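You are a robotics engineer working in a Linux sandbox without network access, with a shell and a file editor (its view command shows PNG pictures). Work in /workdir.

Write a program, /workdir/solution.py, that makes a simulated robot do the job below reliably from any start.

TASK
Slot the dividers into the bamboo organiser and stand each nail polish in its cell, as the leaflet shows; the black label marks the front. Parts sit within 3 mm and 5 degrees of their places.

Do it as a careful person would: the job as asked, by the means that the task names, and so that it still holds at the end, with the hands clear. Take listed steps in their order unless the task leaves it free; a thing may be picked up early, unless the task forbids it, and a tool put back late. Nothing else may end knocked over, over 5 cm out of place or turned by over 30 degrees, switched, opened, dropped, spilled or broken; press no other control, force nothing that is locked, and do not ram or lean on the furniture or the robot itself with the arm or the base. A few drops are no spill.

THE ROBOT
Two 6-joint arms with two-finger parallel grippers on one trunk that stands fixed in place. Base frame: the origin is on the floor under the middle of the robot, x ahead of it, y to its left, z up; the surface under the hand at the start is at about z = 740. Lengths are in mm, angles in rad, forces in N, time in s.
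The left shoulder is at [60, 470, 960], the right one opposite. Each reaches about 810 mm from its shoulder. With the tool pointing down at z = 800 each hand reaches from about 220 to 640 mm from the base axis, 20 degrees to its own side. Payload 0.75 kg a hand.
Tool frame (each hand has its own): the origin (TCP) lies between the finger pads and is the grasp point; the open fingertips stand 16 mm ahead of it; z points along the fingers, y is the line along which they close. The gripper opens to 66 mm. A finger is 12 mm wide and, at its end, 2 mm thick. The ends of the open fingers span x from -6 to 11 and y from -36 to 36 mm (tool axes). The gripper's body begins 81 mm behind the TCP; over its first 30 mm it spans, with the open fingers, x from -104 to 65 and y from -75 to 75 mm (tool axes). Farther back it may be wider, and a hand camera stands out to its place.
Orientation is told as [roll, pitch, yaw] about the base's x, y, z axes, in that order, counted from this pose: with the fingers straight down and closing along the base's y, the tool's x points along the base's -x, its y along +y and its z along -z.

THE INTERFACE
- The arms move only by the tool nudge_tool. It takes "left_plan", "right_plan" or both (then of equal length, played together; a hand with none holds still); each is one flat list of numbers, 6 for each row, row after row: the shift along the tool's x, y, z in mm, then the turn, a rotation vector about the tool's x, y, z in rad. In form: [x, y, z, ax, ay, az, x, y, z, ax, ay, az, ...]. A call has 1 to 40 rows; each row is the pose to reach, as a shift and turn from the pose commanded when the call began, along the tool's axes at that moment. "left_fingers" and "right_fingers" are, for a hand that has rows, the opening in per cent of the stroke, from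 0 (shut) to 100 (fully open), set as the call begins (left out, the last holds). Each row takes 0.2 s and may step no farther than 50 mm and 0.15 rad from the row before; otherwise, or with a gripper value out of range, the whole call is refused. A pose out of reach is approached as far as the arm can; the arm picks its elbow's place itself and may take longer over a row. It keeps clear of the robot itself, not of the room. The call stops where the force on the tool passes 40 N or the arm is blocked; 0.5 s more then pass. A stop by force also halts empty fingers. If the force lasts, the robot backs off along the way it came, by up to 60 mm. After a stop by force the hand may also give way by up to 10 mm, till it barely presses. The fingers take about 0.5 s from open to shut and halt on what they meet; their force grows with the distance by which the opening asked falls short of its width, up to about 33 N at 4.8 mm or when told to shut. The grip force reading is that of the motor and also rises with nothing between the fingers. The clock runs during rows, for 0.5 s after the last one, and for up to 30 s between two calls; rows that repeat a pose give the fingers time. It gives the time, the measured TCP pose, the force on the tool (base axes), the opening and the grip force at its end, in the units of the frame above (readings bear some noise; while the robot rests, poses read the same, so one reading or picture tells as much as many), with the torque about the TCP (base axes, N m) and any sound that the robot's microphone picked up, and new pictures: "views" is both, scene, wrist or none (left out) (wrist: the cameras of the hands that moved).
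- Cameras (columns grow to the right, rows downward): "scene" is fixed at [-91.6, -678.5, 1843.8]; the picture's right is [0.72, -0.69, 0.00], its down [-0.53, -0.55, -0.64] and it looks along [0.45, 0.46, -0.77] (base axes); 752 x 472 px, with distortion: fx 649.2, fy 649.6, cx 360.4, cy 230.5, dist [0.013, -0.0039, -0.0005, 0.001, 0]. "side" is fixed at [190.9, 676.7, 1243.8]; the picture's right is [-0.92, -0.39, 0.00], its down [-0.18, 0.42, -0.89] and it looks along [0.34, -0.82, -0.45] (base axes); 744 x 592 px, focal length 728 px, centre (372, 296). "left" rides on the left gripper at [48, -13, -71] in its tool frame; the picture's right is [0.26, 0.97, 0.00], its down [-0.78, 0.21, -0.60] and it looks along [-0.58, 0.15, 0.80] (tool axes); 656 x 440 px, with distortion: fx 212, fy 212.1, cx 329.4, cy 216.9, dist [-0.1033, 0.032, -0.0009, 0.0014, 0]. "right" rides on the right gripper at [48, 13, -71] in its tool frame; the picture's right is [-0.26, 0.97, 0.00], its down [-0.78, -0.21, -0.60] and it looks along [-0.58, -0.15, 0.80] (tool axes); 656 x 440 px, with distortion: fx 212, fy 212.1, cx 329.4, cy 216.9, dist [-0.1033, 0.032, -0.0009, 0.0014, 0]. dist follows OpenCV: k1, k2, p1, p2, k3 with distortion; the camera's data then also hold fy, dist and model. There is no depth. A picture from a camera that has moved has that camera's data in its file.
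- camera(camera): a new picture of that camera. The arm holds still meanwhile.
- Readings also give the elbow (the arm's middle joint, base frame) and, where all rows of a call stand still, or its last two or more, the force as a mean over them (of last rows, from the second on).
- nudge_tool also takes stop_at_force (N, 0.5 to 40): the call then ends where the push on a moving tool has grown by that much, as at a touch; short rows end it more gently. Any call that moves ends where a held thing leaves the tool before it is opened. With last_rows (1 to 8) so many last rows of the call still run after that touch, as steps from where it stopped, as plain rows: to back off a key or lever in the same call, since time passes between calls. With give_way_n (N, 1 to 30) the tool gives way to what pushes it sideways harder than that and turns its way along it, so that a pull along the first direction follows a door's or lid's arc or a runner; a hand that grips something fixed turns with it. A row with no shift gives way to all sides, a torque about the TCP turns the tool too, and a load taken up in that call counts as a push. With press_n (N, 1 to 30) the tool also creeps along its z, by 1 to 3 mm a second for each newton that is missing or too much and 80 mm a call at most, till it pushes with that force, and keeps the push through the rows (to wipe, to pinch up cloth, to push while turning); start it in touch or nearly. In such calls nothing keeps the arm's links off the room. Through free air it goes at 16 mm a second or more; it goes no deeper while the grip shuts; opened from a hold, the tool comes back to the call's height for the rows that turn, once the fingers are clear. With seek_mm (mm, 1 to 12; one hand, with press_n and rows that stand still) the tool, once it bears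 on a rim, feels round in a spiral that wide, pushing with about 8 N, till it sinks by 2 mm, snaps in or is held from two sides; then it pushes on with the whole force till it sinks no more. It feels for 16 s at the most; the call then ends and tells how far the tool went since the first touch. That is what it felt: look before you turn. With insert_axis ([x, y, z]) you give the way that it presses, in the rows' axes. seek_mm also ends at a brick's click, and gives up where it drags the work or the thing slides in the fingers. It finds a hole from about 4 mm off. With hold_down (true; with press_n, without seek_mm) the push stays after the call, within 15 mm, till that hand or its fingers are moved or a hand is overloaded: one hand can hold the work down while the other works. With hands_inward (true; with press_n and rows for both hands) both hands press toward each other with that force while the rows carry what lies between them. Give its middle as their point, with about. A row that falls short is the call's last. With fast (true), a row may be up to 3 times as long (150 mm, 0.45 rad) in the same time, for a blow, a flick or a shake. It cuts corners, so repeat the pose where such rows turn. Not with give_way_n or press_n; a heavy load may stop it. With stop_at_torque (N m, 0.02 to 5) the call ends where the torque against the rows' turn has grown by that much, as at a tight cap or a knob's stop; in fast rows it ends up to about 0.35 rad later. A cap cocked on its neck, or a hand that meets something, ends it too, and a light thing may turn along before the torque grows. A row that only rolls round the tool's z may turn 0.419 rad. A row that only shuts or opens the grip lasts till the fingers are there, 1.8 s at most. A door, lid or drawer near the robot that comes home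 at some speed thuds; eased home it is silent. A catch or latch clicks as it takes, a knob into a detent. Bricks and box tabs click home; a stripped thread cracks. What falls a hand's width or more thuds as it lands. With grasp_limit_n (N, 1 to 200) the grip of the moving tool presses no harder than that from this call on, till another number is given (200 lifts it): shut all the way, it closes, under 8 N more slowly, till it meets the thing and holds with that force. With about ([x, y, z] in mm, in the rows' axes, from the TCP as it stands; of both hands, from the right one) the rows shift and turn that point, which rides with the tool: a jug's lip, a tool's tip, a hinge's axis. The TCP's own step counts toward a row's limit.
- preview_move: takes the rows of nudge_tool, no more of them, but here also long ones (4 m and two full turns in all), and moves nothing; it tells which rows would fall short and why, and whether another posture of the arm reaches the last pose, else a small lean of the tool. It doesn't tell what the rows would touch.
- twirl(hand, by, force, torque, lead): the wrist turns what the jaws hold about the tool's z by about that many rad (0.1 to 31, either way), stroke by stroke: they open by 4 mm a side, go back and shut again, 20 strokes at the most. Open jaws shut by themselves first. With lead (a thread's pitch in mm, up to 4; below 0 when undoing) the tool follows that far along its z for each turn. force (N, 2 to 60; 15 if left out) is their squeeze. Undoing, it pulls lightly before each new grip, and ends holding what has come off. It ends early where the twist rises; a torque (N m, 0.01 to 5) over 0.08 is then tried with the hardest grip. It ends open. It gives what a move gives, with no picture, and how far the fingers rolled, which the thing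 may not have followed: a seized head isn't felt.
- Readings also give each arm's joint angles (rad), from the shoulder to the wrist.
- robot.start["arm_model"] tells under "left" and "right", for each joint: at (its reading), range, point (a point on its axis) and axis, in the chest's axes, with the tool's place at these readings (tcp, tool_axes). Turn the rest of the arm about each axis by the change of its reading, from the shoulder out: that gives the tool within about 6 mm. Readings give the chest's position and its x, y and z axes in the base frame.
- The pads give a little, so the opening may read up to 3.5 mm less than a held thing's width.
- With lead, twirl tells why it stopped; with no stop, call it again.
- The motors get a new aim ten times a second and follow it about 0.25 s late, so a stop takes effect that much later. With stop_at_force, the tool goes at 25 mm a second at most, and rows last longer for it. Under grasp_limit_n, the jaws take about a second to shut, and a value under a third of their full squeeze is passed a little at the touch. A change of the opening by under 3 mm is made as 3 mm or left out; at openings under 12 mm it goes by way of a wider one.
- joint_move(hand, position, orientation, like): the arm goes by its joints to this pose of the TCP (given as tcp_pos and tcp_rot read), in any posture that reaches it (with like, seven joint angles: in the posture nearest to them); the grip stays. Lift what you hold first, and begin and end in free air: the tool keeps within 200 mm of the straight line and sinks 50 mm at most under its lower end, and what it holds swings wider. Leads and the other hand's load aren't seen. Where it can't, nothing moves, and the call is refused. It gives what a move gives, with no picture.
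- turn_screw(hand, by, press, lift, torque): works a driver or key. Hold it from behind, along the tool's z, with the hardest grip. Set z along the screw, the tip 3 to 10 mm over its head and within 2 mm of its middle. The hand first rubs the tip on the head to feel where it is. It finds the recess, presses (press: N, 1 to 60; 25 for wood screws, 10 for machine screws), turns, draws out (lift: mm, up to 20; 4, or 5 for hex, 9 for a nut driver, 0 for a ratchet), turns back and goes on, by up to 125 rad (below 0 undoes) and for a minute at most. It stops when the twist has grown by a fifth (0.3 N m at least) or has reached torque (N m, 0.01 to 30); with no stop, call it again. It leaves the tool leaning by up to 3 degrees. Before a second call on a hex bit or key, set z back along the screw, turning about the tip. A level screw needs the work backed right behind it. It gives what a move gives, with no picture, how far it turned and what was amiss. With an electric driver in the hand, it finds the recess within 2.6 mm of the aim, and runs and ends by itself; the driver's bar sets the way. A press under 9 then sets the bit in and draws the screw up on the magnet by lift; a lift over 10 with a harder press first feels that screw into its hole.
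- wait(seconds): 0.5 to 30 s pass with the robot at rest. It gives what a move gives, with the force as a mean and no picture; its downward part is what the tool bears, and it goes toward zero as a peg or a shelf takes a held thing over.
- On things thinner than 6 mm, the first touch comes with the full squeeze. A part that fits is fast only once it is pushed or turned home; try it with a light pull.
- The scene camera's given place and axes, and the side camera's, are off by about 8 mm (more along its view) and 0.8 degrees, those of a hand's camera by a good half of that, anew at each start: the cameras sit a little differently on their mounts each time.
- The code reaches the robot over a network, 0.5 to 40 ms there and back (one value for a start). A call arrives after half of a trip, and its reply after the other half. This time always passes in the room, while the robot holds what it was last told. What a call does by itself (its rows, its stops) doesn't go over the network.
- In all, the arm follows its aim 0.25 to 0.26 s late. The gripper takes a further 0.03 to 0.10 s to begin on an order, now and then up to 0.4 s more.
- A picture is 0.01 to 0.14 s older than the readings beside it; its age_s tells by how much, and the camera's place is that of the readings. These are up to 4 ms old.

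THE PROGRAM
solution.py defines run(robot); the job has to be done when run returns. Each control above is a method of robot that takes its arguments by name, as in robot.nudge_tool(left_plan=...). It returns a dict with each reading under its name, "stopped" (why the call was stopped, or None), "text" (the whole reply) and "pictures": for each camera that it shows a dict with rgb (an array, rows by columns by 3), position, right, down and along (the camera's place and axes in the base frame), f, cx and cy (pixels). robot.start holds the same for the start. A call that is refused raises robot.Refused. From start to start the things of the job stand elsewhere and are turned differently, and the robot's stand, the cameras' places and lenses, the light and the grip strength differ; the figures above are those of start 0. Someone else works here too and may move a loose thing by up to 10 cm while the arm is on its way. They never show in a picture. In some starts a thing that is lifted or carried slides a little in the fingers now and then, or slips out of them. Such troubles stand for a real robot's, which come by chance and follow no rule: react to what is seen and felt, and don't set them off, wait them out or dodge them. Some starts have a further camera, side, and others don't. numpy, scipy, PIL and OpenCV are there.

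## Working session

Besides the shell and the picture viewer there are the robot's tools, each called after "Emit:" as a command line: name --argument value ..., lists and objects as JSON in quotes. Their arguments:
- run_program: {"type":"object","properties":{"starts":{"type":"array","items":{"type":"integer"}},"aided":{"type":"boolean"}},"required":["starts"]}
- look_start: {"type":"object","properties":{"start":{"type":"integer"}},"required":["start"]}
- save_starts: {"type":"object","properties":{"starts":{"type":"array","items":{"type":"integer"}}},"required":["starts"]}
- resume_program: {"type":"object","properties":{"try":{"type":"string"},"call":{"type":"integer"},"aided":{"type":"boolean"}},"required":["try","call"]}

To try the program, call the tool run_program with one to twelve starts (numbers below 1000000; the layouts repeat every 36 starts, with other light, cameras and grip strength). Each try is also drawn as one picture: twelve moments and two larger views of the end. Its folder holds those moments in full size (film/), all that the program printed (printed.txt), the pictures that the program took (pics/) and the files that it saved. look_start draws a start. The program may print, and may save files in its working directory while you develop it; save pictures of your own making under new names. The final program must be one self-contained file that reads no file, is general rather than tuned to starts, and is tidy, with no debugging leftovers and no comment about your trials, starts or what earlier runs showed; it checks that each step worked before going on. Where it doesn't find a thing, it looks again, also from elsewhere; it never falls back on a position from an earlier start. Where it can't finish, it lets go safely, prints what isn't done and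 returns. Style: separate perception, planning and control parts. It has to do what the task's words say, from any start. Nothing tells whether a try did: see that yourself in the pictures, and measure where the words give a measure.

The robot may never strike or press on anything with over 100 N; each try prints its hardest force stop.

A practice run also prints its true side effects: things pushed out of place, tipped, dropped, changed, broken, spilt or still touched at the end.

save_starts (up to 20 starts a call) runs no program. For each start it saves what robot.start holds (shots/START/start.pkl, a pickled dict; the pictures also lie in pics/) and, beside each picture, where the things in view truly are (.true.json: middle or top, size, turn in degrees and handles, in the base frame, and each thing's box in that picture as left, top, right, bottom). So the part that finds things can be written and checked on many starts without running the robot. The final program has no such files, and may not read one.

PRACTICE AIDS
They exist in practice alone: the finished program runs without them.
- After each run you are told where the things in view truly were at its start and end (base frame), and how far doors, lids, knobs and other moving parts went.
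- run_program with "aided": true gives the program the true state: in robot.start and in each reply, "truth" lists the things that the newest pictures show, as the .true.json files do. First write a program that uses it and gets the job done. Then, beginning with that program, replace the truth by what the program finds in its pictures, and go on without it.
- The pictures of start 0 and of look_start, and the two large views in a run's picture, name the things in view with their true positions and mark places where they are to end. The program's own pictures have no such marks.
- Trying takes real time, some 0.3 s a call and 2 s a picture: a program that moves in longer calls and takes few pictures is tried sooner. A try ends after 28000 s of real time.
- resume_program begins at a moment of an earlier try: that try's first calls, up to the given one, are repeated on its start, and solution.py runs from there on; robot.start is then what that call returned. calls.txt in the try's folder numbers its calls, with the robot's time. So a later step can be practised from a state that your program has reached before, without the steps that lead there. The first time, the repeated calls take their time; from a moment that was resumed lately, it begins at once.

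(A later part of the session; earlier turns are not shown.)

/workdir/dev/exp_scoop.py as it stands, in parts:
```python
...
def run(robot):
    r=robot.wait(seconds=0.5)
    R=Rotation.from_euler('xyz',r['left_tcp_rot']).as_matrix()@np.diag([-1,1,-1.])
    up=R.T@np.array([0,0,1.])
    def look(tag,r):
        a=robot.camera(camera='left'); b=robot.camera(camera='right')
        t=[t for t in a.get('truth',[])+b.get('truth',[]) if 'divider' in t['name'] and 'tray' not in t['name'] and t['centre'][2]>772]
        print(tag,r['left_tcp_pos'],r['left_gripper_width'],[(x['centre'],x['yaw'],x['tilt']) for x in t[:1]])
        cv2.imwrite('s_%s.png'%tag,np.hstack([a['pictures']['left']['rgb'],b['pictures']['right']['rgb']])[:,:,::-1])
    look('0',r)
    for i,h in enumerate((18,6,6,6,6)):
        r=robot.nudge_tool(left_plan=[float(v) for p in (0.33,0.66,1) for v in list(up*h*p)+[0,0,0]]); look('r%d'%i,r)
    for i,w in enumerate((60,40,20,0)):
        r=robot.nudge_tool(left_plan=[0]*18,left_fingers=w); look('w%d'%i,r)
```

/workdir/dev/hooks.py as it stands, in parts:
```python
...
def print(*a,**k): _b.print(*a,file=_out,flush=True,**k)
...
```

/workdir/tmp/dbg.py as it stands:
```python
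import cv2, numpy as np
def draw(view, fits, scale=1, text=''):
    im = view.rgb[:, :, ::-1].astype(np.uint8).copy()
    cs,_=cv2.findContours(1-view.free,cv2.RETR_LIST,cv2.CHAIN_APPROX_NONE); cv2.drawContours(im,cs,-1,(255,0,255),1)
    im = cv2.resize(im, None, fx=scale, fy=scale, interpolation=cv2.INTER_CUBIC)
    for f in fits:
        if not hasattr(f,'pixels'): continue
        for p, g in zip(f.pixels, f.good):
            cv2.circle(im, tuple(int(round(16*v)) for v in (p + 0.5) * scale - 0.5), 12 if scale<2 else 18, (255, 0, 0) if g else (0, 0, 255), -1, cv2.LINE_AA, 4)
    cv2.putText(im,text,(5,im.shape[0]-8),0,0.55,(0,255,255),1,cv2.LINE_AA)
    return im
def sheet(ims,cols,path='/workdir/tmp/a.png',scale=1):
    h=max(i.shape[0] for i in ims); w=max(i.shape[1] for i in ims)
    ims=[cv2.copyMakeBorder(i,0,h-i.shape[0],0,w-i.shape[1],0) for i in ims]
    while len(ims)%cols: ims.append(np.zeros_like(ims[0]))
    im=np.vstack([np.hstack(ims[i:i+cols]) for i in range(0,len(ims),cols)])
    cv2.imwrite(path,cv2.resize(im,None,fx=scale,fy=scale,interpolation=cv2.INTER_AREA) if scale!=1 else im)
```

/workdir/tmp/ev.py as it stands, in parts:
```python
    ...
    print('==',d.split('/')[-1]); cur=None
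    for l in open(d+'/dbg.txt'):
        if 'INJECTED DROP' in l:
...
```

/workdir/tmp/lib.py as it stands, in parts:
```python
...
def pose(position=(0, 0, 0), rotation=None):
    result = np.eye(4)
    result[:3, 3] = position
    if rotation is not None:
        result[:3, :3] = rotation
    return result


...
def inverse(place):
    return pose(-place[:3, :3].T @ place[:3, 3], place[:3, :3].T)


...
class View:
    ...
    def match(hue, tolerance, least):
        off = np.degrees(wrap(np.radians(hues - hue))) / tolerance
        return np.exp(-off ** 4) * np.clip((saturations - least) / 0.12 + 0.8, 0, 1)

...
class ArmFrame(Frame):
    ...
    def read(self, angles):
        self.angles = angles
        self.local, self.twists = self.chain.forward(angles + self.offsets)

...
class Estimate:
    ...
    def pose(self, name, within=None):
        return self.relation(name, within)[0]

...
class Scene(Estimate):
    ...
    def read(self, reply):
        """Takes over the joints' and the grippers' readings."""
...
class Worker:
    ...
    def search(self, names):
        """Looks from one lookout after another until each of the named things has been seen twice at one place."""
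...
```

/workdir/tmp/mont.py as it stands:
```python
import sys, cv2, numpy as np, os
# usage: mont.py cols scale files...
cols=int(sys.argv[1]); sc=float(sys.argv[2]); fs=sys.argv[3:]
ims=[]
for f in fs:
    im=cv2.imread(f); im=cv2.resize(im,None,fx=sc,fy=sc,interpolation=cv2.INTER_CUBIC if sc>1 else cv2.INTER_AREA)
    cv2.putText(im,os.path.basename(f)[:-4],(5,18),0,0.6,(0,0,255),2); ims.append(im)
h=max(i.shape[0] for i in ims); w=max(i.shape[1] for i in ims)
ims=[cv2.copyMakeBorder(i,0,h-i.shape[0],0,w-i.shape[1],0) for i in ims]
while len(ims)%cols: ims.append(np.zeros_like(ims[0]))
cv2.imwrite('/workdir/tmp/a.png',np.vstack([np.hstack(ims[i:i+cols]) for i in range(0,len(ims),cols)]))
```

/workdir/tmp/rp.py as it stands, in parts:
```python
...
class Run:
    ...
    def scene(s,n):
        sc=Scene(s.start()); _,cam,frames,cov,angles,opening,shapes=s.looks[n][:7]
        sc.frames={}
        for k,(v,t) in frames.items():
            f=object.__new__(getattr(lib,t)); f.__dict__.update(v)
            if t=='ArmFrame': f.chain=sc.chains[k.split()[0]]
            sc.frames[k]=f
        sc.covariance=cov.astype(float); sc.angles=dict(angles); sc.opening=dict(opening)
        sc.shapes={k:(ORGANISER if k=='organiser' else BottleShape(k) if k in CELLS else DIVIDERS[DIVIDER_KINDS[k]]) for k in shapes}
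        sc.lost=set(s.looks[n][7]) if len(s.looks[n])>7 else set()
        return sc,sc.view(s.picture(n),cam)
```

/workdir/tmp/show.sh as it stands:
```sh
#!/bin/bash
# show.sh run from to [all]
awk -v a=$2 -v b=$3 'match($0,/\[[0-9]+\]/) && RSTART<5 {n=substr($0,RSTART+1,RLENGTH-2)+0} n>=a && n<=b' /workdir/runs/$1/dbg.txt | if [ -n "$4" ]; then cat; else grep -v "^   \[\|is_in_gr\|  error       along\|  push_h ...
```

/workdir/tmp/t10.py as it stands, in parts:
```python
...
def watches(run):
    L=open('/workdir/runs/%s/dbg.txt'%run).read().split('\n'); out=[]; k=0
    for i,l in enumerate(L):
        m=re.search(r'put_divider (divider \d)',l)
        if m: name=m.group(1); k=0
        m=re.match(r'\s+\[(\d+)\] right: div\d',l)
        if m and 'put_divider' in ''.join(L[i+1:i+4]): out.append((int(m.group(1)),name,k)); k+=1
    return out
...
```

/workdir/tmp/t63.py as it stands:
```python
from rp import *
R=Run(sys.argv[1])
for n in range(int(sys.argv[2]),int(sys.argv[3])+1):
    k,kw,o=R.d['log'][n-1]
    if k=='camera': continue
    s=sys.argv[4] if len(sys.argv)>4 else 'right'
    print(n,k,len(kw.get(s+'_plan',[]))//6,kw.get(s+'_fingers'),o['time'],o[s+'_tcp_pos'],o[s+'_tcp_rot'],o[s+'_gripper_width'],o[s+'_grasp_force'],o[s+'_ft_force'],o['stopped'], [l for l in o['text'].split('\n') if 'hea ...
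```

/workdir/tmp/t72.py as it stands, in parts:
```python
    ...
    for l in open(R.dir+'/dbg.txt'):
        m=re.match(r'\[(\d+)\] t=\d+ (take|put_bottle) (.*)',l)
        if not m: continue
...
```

View /workdir/tmp/a.png

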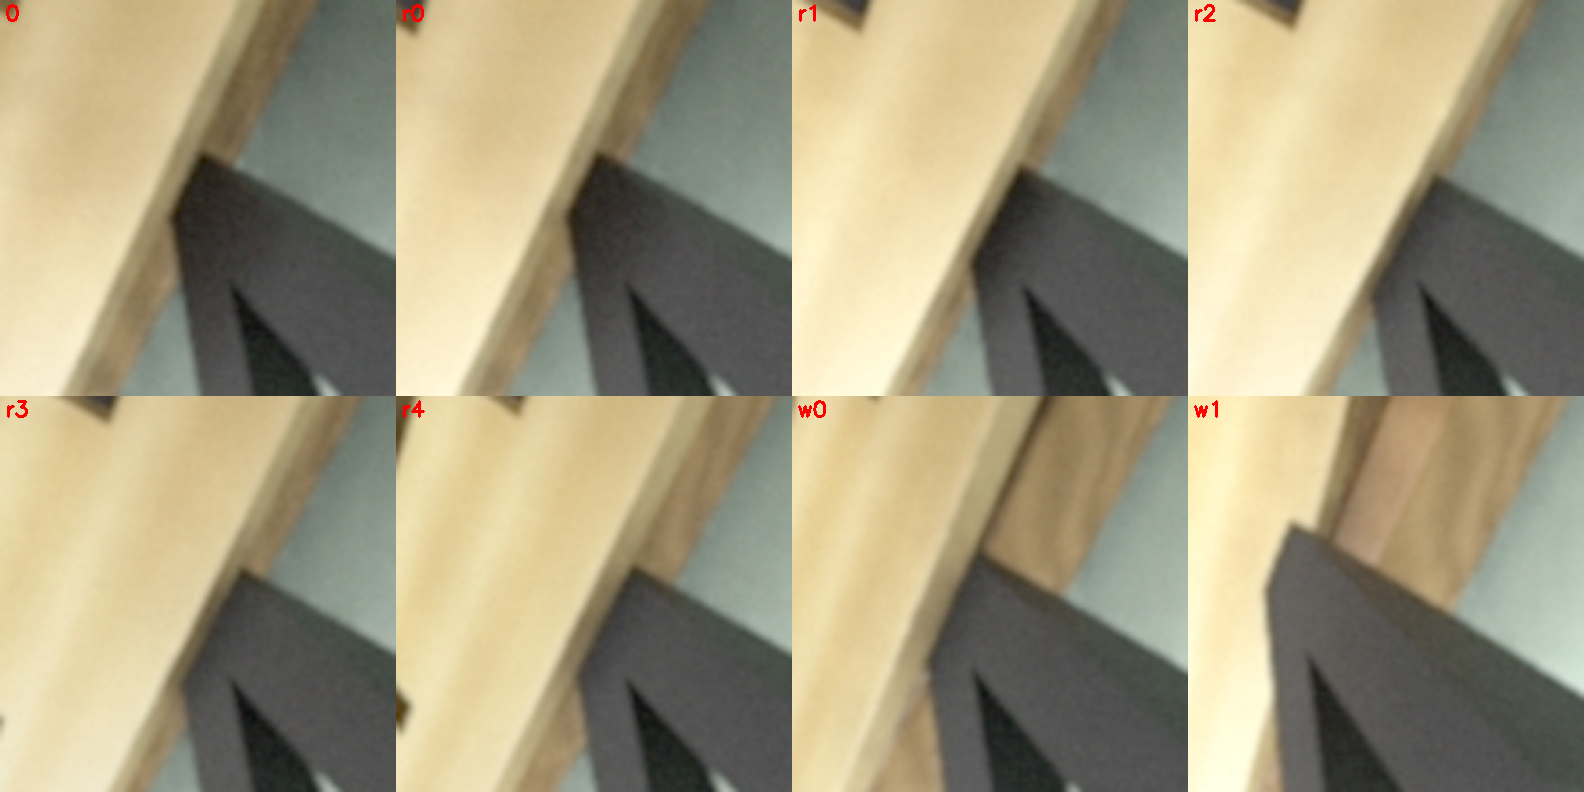

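```bash
cd /workdir && cat > tmp/t83.py <<'E'
from rp import *
import re
for d in sorted(glob.glob('/workdir/runs/04[235]_*')):
    L=open(d+'/dbg.txt').read().split('\n'); R=None
    for i,l in enumerate(L):
        if l.startswith('      grip') and 'open 52' in l:
            j=i+1
            while j<len(L) and L[j].startswith('   [') : j+=1
            if L[j].startswith('      grip'): continue
            n=int(re.match(r'\[(\d+)\]',L[j]).group(1)); ok='TROUBLE' not in L[j]
            if not ok and 'fingers' not in L[j]: continue
            R=R or Run(d.split('/')[-1]); log=R.d['log']
            k=max(x for x in R.order if x<=n); name=re.search(r'divider \d',l).group(0)
            sc=R.scene(k)[0]; O=sc.pose('organiser'); P=inverse(O)@sc.pose(name)
            if P[2,3]<40 or P[2,3]>56: continue
            o=[log[m-1][2] for m in (n-2,n-1,n)]
            z=sc.pose(name)[2,2]
            print(d[-12:-9],d[-3:],n,name[-1],'OK ' if ok else 'BAD',P[:3,3].round(),'est %.0f'%np.degrees(np.arccos(z)),l[l.index('crowd'):],'rot',o[0]['left_tcp_rot'],'d',(np.array(o[1]['left_tcp_pos'])-o[0]['left_tcp_pos']).round(),(np.array(o[2]['left_tcp_pos'])-o[1]['left_tcp_pos']).round(),o[2]['left_gripper_width'],flush=True)
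E
cd tmp && timeout 570 python t83.py
```

```text
042 179 171 6 OK  [ -1. 154.  48.] est 95 crowd 8 held [  0.   2. -18.] tilt 0 rot [-0.82, 0.037, -0.105] d [-1. -0.  0.] [-2.  1. 64.] 4.2
042 179 248 1 OK  [ -1. 152.  46.] est 96 crowd 0 held [ 26.  -2. -18.] tilt 0 rot [-0.822, 0.03, -0.087] d [-0.  0.  0.] [-1.  0. 63.] 4.2
042 182 93 2 OK  [ -0. 148.  48.] est 90 crowd 7 held [ 51.  -4. -18.] tilt -0 rot [-0.794, -0.072, -0.094] d [-0.  0. -0.] [-0.  1. 62.] 3.8
042 182 324 3 BAD [ -1. 154.  48.] est 95 crowd 1 held [ 29.   2. -18.] tilt -15 rot [-0.82, 0.12, -0.281] d [-0. -1. 30.] [-2.  0. -0.] 0.0
042 182 347 3 OK  [ -3. 144.  45.] est 97 crowd 6 held [-77.   2. -18.] tilt -0 rot [-0.815, -0.052, -0.04] d [-1. -1.  6.] [-4.  2. 55.] 3.8
042 185 75 2 OK  [  0. 152.  49.] est 94 crowd 7 held [-26.  -4. -18.] tilt -0 rot [-0.827, -0.04, -0.347] d [-1.  1.  0.] [ 2.  1. 60.] 3.9
042 185 284 1 BAD [  0. 153.  47.] est 95 crowd 0 held [ 26.   2. -18.] tilt -0 rot [-0.768, -0.033, -0.342] d [ 0.  1. 32.] [-1.  0.  1.] 0.0
042 185 307 1 OK  [ -2. 142.  45.] est 97 crowd 54 held [-26.   2. -18.] tilt 0 rot [-0.779, -0.035, -0.258] d [-2. -2.  2.] [-2.  1. 57.] 3.9
042 185 382 3 BAD [ -1. 152.  47.] est 95 crowd 0 held [-26.  -2. -18.] tilt 0 rot [-0.77, -0.035, -0.346] d [-0. -0. 31.] [0. 0. 2.] 0.0
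042 185 405 3 OK  [ -4. 141.  45.] est 97 crowd 16 held [-79.   2. -18.] tilt 10 rot [-0.789, -0.149, -0.131] d [-0. -3.  8.] [-2.  2. 54.] 3.9
042 185 489 5 BAD [ -1. 150.  48.] est 95 crowd 4 held [-26.  -2. -18.] tilt -0 rot [-0.768, -0.031, -0.37] d [-2. -0. 30.] [-0.  0.  1.] 0.0
042 185 511 5 BAD [ -5. 139.  45.] est 97 crowd 24 held [ 79.  -2. -18.] tilt 10 rot [-0.745, -0.176, -0.143] d [-4.  2. 18.] [-2. -1.  1.] 0.0
042 185 562 5 BAD [  0. 151.  47.] est 95 crowd 0 held [ 26.   2. -18.] tilt -0 rot [-0.764, -0.03, -0.396] d [ 1. -2. 32.] [0. 0. 1.] 0.0
042 185 585 5 OK  [ -3. 140.  47.] est 95 crowd 17 held [-96.   3. -18.] tilt 10 rot [-0.784, -0.154, -0.175] d [0. 0. 2.] [-1.  1. 54.] 3.9
042 185 674 7 BAD [  0. 152.  48.] est 95 crowd 0 held [-26.  -2. -18.] tilt 0 rot [-0.766, -0.033, -0.408] d [-2. -1. 30.] [-0.  0.  1.] 0.0
042 185 699 7 OK  [ -2. 141.  48.] est 91 crowd 19 held [-96.   3. -18.] tilt 10 rot [-0.738, -0.147, -0.206] d [ 0. -3.  5.] [-1.  2. 53.] 3.9
042 189 182 4 BAD [127.  -0.  48.] est 94 crowd 28 held [ -4.   6. -15.] tilt 25 rot [-0.836, -0.309, -0.729] d [-3.  2. 23.] [-0. -0.  1.] 0.0
042 189 220 4 OK  [128.  -0.  49.] est 94 crowd 48 held [ 22.   3. -18.] tilt 15 rot [-0.864, -0.173, -0.868] d [-0.  0.  0.] [ 1. -1. 61.] 4.1
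042 189 355 1 OK  [ -1. 153.  49.] est 93 crowd 7 held [-23.  -4. -18.] tilt 10 rot [-0.862, -0.12, -0.499] d [-1.  1. -1.] [-1.  0. 61.] 3.8
042 191 291 3 OK  [ -1. 150.  49.] est 91 crowd 9 held [-29.  -4. -18.] tilt -15 rot [-0.817, 0.115, -0.281] d [-0.  0.  0.] [ 2. -0. 64.] 4.1
042 191 380 5 BAD [ -0. 149.  49.] est 91 crowd 9 held [ 29.   3. -18.] tilt -15 rot [-0.821, 0.131, -0.283] d [ 0.  0. 29.] [-0.  0.  1.] 0.0
042 191 415 5 OK  [ -3. 140.  48.] est 91 crowd 20 held [ 97.  -3. -18.] tilt -0 rot [-0.748, -0.044, -0.03] d [-0.  0.  2.] [-2.  0. 55.] 4.1
042 191 502 7 OK  [ -1. 149.  49.] est 91 crowd 9 held [ 29.   3. -18.] tilt -15 rot [-0.821, 0.115, -0.291] d [-0.  0.  0.] [-1.  1. 64.] 4.1
043 183 271 1 BAD [ 13. 151.  47.] est 95 crowd 2 held [-26.  -2. -18.] tilt -0 rot [-0.803, -0.014, -0.188] d [-2. -1. 31.] [-1.  0.  0.] 0.0
043 183 293 1 BAD [  9. 139.  49.] est 91 crowd 25 held [-96.   2. -18.] tilt 10 rot [-0.749, -0.148, 0.04] d [-4.  1. 22.] [-0.  0.  0.] 0.0
043 183 339 1 OK  [ 12. 153.  50.] est 93 crowd 7 held [-26.   3. -18.] tilt 0 rot [-0.843, -0.023, -0.196] d [-2.  1. -0.] [-0.  0. 63.] 4.0
043 183 460 5 BAD [ 11. 153.  47.] est 95 crowd 0 held [ 26.   2. -18.] tilt 0 rot [-0.801, -0.012, -0.195] d [ 2. -2. 33.] [-0.  0.  0.] 0.0
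043 183 551 5 OK  [  8. 142.  45.] est 97 crowd 15 held [-79.   2. -18.] tilt 10 rot [-0.773, -0.124, 0.007] d [-1. -4. 10.] [-2.  1. 56.] 4.0
043 183 659 7 BAD [ 12. 153.  48.] est 95 crowd 0 held [ 26.   2. -18.] tilt 0 rot [-0.81, -0.012, -0.224] d [-0. -0. 31.] [ 0. -0.  2.] 0.0
043 183 720 7 OK  [  8. 132.  49.] est 91 crowd 19 held [-96.   3. -18.] tilt 10 rot [-0.759, -0.12, 0.065] d [-0. -1.  3.] [-2.  1. 55.] 4.0
043 184 243 1 OK  [ 13. 152.  49.] est 94 crowd 7 held [ 25.   3. -18.] tilt -0 rot [-0.887, 0.009, -0.134] d [-0. -0.  0.] [-2.  0. 64.] 4.0
043 184 416 7 OK  [ 12. 153.  49.] est 94 crowd 9 held [-25.  -3. -18.] tilt -0 rot [-0.895, 0.005, -0.135] d [-1.  0.  2.] [-2.  0. 65.] 4.0
043 186 98 2 BAD [ 12. 151.  49.] est 91 crowd 8 held [ 25.   4. -18.] tilt -0 rot [-0.805, -0.003, -0.201] d [-0.  0. 33.] [-1.  0.  1.] 0.0
043 186 121 2 OK  [  9. 141.  50.] est 90 crowd 31 held [-79.   3. -18.] tilt 10 rot [-0.739, -0.115, -0.014] d [ 0. -1.  4.] [-1.  1. 53.] 4.0
043 186 349 3 BAD [ 13. 151.  48.] est 95 crowd 4 held [-25.  -2. -18.] tilt -0 rot [-0.801, 0.0, -0.215] d [-0. -0. 31.] [-0.  0.  2.] 0.0
043 186 372 3 OK  [  9. 139.  49.] est 91 crowd 16 held [-96.   3. -18.] tilt 10 rot [-0.75, -0.11, 0.004] d [-1. -3.  5.] [ 0.  3. 55.] 4.0
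043 186 461 5 BAD [ 12. 152.  48.] est 95 crowd 0 held [-25.  -2. -18.] tilt 0 rot [-0.803, 0.004, -0.232] d [-1.  0. 29.] [-0.  0.  0.] 0.0
043 186 484 5 OK  [  9. 142.  49.] est 91 crowd 14 held [-79.   2. -18.] tilt 10 rot [-0.742, -0.12, -0.023] d [-2. -4.  7.] [-2.  4. 53.] 4.0
043 187 371 7 BAD [127.  41.  49.] est 92 crowd 10 held [ 94.   4. -18.] tilt 34 rot [-0.93, -0.37, -1.234] d [ 0. -0. 27.] [-0. -0.  1.] 0.0
043 187 416 7 BAD [126.  40.  49.] est 91 crowd 10 held [ 94.   4. -18.] tilt 34 rot [-0.918, -0.381, -1.248] d [-1. -0. 29.] [-1.  0.  0.] 0.0
043 187 454 7 OK  [ 12. 149.  49.] est 91 crowd 8 held [ 29.   4. -18.] tilt -15 rot [-0.824, 0.146, -0.305] d [-1.  0.  0.] [-1.  1. 64.] 3.8
043 188 344 3 OK  [ 13. 151.  47.] est 95 crowd 1 held [ 26.   2. -18.] tilt -0 rot [-0.825, -0.017, -0.134] d [-1. -0.  1.] [-1. -0. 66.] 3.9
043 188 416 5 OK  [ 13. 153.  49.] est 94 crowd 8 held [ 26.   3. -18.] tilt 0 rot [-0.889, -0.022, -0.145] d [-0.  0.  0.] [-2.  0. 66.] 3.9
043 188 488 7 OK  [ 11. 153.  49.] est 93 crowd 8 held [ 26.   4. -18.] tilt 0 rot [-0.887, -0.025, -0.141] d [-0.  0.  0.] [-2. -0. 66.] 3.9
043 190 283 1 BAD [ 12. 152.  49.] est 94 crowd 8 held [-26.  -3. -18.] tilt 0 rot [-0.88, 0.024, -0.11] d [-1. -0. 30.] [-0. -1.  1.] 0.0
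043 190 306 1 OK  [  7. 130.  48.] est 91 crowd 28 held [-97.   3. -18.] tilt -0 rot [-0.771, 0.029, 0.068] d [-0. -3.  7.] [-1.  0. 56.] 3.8
043 190 441 5 OK  [ 13. 152.  49.] est 94 crowd 9 held [-26.  -3. -18.] tilt 0 rot [-0.878, 0.024, -0.134] d [-0. -0.  0.] [-1.  0. 63.] 3.8
043 190 512 7 OK  [ 12. 152.  50.] est 94 crowd 8 held [-26.  -3. -18.] tilt -0 rot [-0.885, 0.01, -0.133] d [-1. -0.  0.] [-1.  0. 64.] 3.8
045 178 145 4 OK  [-12. 150.  49.] est 91 crowd 9 held [ -0.  -4. -18.] tilt 0 rot [-0.836, -0.033, -0.124] d [-1. -2.  3.] [-2.  0. 62.] 4.0
045 178 272 1 OK  [ 12. 153.  49.] est 93 crowd 8 held [-25.  -4. -18.] tilt 0 rot [-0.895, -0.016, -0.133] d [-1. -1.  0.] [-1. -0. 64.] 4.0
045 178 365 3 BAD [ 12. 151.  47.] est 96 crowd 4 held [-25.  -2. -18.] tilt 0 rot [-0.843, -0.021, -0.128] d [-2. -6. 28.] [-1.  0.  0.] 0.0
045 178 388 3 OK  [  7. 128.  49.] est 91 crowd 41 held [-97.   2. -18.] tilt 0 rot [-0.761, 0.009, 0.042] d [-1. -6. 10.] [-2.  2. 54.] 4.0
045 178 481 5 BAD [ 12. 152.  48.] est 95 crowd 0 held [ 25.   2. -18.] tilt 0 rot [-0.839, -0.016, -0.183] d [-2. -6. 28.] [-1. -1.  0.] 0.0
045 178 504 5 OK  [  7. 134.  49.] est 92 crowd 21 held [-96.   2. -18.] tilt 10 rot [-0.759, -0.122, 0.08] d [-2. -6. 10.] [-3.  1. 53.] 4.0
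045 181 141 2 OK  [-15. 151.  48.] est 90 crowd 8 held [  0.  -4. -18.] tilt -0 rot [-0.766, -0.017, -0.188] d [-1. -1.  2.] [ 2.  2. 59.] 3.8
045 181 214 4 OK  [-12. 152.  48.] est 95 crowd 0 held [  0.  -2. -18.] tilt -0 rot [-0.771, -0.009, -0.192] d [-0. -1.  5.] [-1.  0. 60.] 3.8
045 181 415 3 OK  [ 13. 152.  49.] est 93 crowd 9 held [-25.  -4. -18.] tilt -0 rot [-0.84, -0.011, -0.185] d [-1.  1. -0.] [ 2. -0. 67.] 3.8
045 181 555 7 OK  [ 11. 153.  49.] est 93 crowd 10 held [-25.  -4. -18.] tilt -0 rot [-0.834, 0.0, -0.18] d [-1. -0.  0.] [ 2.  0. 64.] 3.8
045 192 74 2 OK  [ 38. 149.  49.] est 90 crowd 10 held [ -0.  -4. -18.] tilt 0 rot [-0.78, 0.0, -0.187] d [-2. -1.  1.] [-2.  1. 58.] 3.7
045 192 165 4 OK  [ 13. 153.  48.] est 94 crowd 0 held [  0.  -2. -18.] tilt 0 rot [-0.8, -0.019, -0.19] d [ 0. -0.  1.] [ 0. -0. 66.] 3.7
045 192 282 6 OK  [-11. 151.  48.] est 95 crowd 6 held [  0.   2. -18.] tilt 0 rot [-0.784, -0.007, -0.19] d [-0. -3.  5.] [ 1. -0. 62.] 3.7
045 192 357 1 BAD [ 13. 152.  48.] est 95 crowd 0 held [-25.  -2. -18.] tilt -0 rot [-0.801, -0.008, -0.192] d [-0. -7. 33.] [-1. -0.  1.] 0.0
045 192 380 1 OK  [  8. 136.  49.] est 91 crowd 18 held [-96.   3. -18.] tilt 10 rot [-0.768, -0.128, 0.061] d [-2. -5.  9.] [-2.  2. 54.] 3.7
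045 192 467 3 OK  [ 11. 152.  49.] est 93 crowd 10 held [ 25.   4. -18.] tilt 0 rot [-0.861, -0.016, -0.234] d [-1.  0.  1.] [ 0.  0. 64.] 3.7
045 192 559 5 BAD [ 13. 152.  48.] est 95 crowd 1 held [-25.  -2. -18.] tilt 0 rot [-0.805, -0.016, -0.213] d [-1. -6. 29.] [-1. -1.  1.] 0.0
045 193 74 2 OK  [ 38. 151.  49.] est 90 crowd 8 held [ 28.  -4. -18.] tilt 10 rot [-0.78, -0.124, -0.012] d [-2. -2.  2.] [ 0. -1. 61.] 4.0
045 193 318 3 OK  [ 38. 154.  50.] est 94 crowd 9 held [ 28.  -4. -18.] tilt 10 rot [-0.847, -0.11, -0.036] d [-0. -0.  0.] [ 0.  0. 65.] 4.0
045 193 413 5 OK  [ 12. 153.  50.] est 93 crowd 8 held [ 26.   4. -18.] tilt 0 rot [-0.833, 0.017, -0.169] d [-1. -1.  2.] [ 0.  1. 63.] 4.0
045 193 501 7 OK  [ 12. 152.  49.] est 94 crowd 9 held [ 26.   4. -18.] tilt 0 rot [-0.835, 0.014, -0.176] d [-0.  0.  0.] [ 0. -0. 64.] 4.0
045 194 143 4 OK  [-12. 151.  48.] est 90 crowd 8 held [  0.  -4. -18.] tilt -0 rot [-0.756, -0.064, -0.229] d [-2. -2.  3.] [ 1. -0. 62.] 4.1
045 194 338 3 OK  [ 13. 152.  49.] est 93 crowd 9 held [-25.  -4. -18.] tilt -0 rot [-0.826, -0.056, -0.227] d [-1. -0.  0.] [ 2. -1. 64.] 4.1
045 194 426 5 OK  [ 13. 152.  49.] est 94 crowd 9 held [ 25.   4. -18.] tilt -0 rot [-0.829, -0.068, -0.229] d [-0. -0.  1.] [ 2. -1. 67.] 4.1
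045 195 107 4 OK  [215. 406.  42.] est 32 crowd 9 held [-118.   -9.  -16.] tilt 10 rot [-0.012, -0.174, 0.044] d [-0. -0. -0.] [-1. -1. 61.] 4.2
045 195 313 3 BAD [ 12. 152.  48.] est 95 crowd 0 held [-26.  -2. -18.] tilt 0 rot [-0.815, 0.0, -0.136] d [-1. -8. 31.] [-1.  0.  0.] 0.0
045 195 336 3 OK  [  8. 136.  49.] est 91 crowd 15 held [-96.   7. -14.] tilt 10 rot [-0.78, -0.112, 0.134] d [-1. -0. -0.] [-2.  1. 56.] 3.8
045 195 485 5 OK  [ 12. 153.  49.] est 94 crowd 8 held [ 26.   3. -18.] tilt 0 rot [-0.881, 0.0, -0.161] d [-1.  0.  0.] [-1.  0. 66.] 3.8
045 195 558 7 OK  [ 12. 153.  49.] est 94 crowd 7 held [-26.  -3. -18.] tilt 0 rot [-0.874, -0.005, -0.157] d [-1.  0.  1.] [-1.  0. 65.] 3.8
```

```bash
cd /workdir && bash tmp/show.sh 045_start181 50 135 | cut -c1-260; cd tmp;  python t63.py 045_start181 60 76 left | cut -c1-250; grep -n "out of reach" ../runs/045_start181/dbg.txt | head -2 | cut -c1-600
```

```text
[53] t=101 take divider 2
      grip divider 2 [611. 197. 778.] z-axis [0.04 0.87 0.5 ] x-axis [ 1.   -0.05 -0.  ] open 56 width 40 crowd 19 held [-128.   -9.  -20.] tilt 161
[62] t=122 hover divider 2
[62] t=122 set_down left
      rest [344. 131. 789.] z-axis [0.17 0.99 0.  ] x-axis [ 0.99 -0.17  0.  ]
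[67] !! nudge_tool None ["left hand out of reach, approached as far as the arm can: row 6 (row 6: the arm would meet the robot's body; short by 5.0 mm and 0.0 rad)"]
[67] TROUBLE a pose was out of reach
[69] t=137 hover divider 2
[69] t=137 set_down left
      rest [344. 132. 789.] z-axis [0.17 0.99 0.  ] x-axis [ 0.99 -0.17  0.  ]
[74] !! nudge_tool None ["left hand out of reach, approached as far as the arm can: row 5 (row 5: the arm would meet the robot's body; short by 6.0 mm and 0.0 rad)"]
[74] TROUBLE a pose was out of reach
[76] t=148 hover divider 2
[76] t=148 set_down left
      rest [345. 132. 789.] z-axis [0.17 0.99 0.  ] x-axis [ 0.99 -0.17  0.  ]
[81] !! nudge_tool None ["left hand out of reach, approached as far as the arm can: row 5 (row 5: the arm would meet the robot's body; short by 5.0 mm and 0.0 rad)"]
[81] TROUBLE a pose was out of reach
[83] t=159 hover divider 2
[83] t=159 set_down left
      rest [345. 132. 789.] z-axis [0.17 0.99 0.  ] x-axis [ 0.99 -0.17  0.  ]
[88] !! nudge_tool None ["left hand out of reach, approached as far as the arm can: row 4 (row 4: the arm would meet the robot's body; short by 4.0 mm and 0.0 rad)"]
[88] TROUBLE a pose was out of reach
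[90] t=170 set_down left
      rest [345. 132. 789.] z-axis [0.17 0.99 0.  ] x-axis [ 0.99 -0.17  0.  ]
[95] !! nudge_tool None ["left hand out of reach, approached as far as the arm can: row 5 (row 5: the arm would meet the robot's body; short by 5.0 mm and 0.0 rad)"]
[95] TROUBLE a pose was out of reach
[97] t=181 set_down left
      rest [345. 132. 789.] z-axis [0.17 0.99 0.  ] x-axis [ 0.99 -0.17  0.  ]
[102] !! nudge_tool None ["left hand out of reach, approached as far as the arm can: row 4 (row 4: the arm would meet the robot's body; short by 4.0 mm and 0.0 rad)"]
[102] TROUBLE a pose was out of reach
[104] t=192 set_down left
      rest [345. 132. 789.] z-axis [0.17 0.99 0.  ] x-axis [ 0.99 -0.17  0.  ]
[109] !! nudge_tool None ["left hand out of reach, approached as far as the arm can: row 4 (row 4: the arm would meet the robot's body; short by 3.0 mm and 0.0 rad)"]
[109] TROUBLE a pose was out of reach
[111] t=203 set_down left
      rest [345. 132. 789.] z-axis [0.17 0.99 0.  ] x-axis [ 0.99 -0.17  0.  ]
[116] !! nudge_tool None ["left hand out of reach, approached as far as the arm can: row 5 (row 5: the arm would meet the robot's body; short by 6.0 mm and 0.0 rad)"]
[116] TROUBLE a pose was out of reach
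[118] t=214 set_down left
      rest [345. 132. 789.] z-axis [ 0.17  0.99 -0.  ] x-axis [ 0.99 -0.17  0.  ]
      rest [345. 132. 789.] z-axis [ 0.17  0.99 -0.  ] x-axis [ 0.99 -0.17  0.  ]
      rest [345. 132. 789.] z-axis [ 0.17  0.99 -0.  ] x-axis [ 0.99 -0.17  0.  ]
[131] TROUBLE long divider 2 cannot be brought to its place as it is held
[131] t=236 take divider 2
      grip divider 2 [345. 132. 789.] z-axis [ 0.17  0.99 -0.  ] x-axis [ 0.99 -0.17  0.  ] open 52 width 5 crowd 8 held [  0.  -4. -18.] tilt -0
60 nudge_tool 4 None 118.1 [484.8, 176.2, 779.2] [-0.558, 0.201, 2.977] 55.7 0.1 [3.3, -4.6, 3.4] None []
61 nudge_tool 4 0.0 119.5 [485.0, 176.7, 778.5] [-0.56, 0.203, 2.978] 38.9 28.8 [-0.7, -1.3, 5.5] None []
62 nudge_tool 9 None 121.8 [483.8, 175.8, 839.2] [-0.555, 0.199, 2.988] 38.9 28.8 [-1.8, 2.3, -7.5] None []
63 nudge_tool 23 None 128.6 [215.7, 131.8, 842.7] [-0.024, 0.227, 2.941] 38.9 28.9 [-0.5, 0.0, 5.0] None []
66 nudge_tool 8 None 132.2 [214.8, 131.0, 811.3] [0.014, 0.209, 2.946] 38.9 29.3 [0.0, -3.8, 5.2] None []
67 nudge_tool 9 None 133.9 [215.0, 131.7, 802.3] [0.011, 0.208, 2.943] 38.9 28.8 [0.2, -1.3, 4.8] None []
68 nudge_tool 9 None 136.2 [215.1, 134.0, 865.4] [-0.005, 0.206, 2.939] 38.9 28.9 [0.7, -0.9, -7.6] None []
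69 joint_move 0 None 137.0 [215.0, 133.8, 865.9] [-0.005, 0.204, 2.932] 38.9 28.5 [-1.2, 2.8, -4.8] None []
70 nudge_tool 4 None 140.0 [216.0, 132.2, 845.0] [0.009, 0.211, 2.943] 38.9 28.5 [0.8, -2.2, 4.9] None []
73 nudge_tool 8 None 143.7 [215.1, 132.9, 810.5] [0.007, 0.209, 2.937] 38.9 28.7 [1.6, -3.2, 5.3] None []
74 nudge_tool 8 None 145.2 [214.6, 132.3, 804.2] [0.007, 0.209, 2.937] 38.9 28.9 [0.9, -3.1, 4.8] None []
75 nudge_tool 9 None 147.6 [213.4, 134.6, 864.6] [-0.004, 0.205, 2.936] 38.9 29.2 [-1.5, 1.4, -9.7] None []
76 joint_move 0 None 148.3 [213.5, 134.4, 865.0] [-0.002, 0.204, 2.938] 38.9 29.0 [0.3, 0.7, -4.3] None []
48:[67] !! nudge_tool None ["left hand out of reach, approached as far as the arm can: row 6 (row 6: the arm would meet the robot's body; short by 5.0 mm and 0.0 rad)"]
49:[67] TROUBLE a pose was out of reach
```

```bash
cd /workdir && python tmp/mont.py 2 0.8 runs/045_start192/d577.jpg runs/045_start192/d583.jpg runs/045_start192/d584.jpg runs/045_start192/d586.jpg; cd tmp; python t63.py 045_start192 577 586 left | cut -c1-200
```

```text
578 nudge_tool 5 None 1193.8 [267.9, 73.5, 808.7] [-0.009, -0.01, -0.154] 55.6 0.0 [2.3, -2.6, 5.7] None []
579 nudge_tool 4 None 1195.2 [266.8, 72.3, 798.3] [-0.012, -0.005, -0.152] 55.6 0.0 [0.9, -2.1, 3.7] None []
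580 nudge_tool 4 0.0 1196.5 [266.8, 72.0, 798.0] [-0.016, -0.005, -0.15] 38.8 32.7 [0.6, -2.9, 6.2] None []
581 nudge_tool 9 None 1198.8 [266.1, 73.7, 857.3] [-0.004, 0.0, -0.15] 38.8 33.3 [-0.5, 1.9, -8.0] None []
582 nudge_tool 10 None 1202.7 [273.3, 113.1, 843.3] [0.021, -0.008, -0.208] 38.8 33.1 [1.2, -1.0, 4.4] None []
585 nudge_tool 14 None 1208.1 [276.4, 128.1, 866.5] [-0.38, -0.033, -0.232] 38.8 33.1 [0.4, -1.4, 5.5] None []
```

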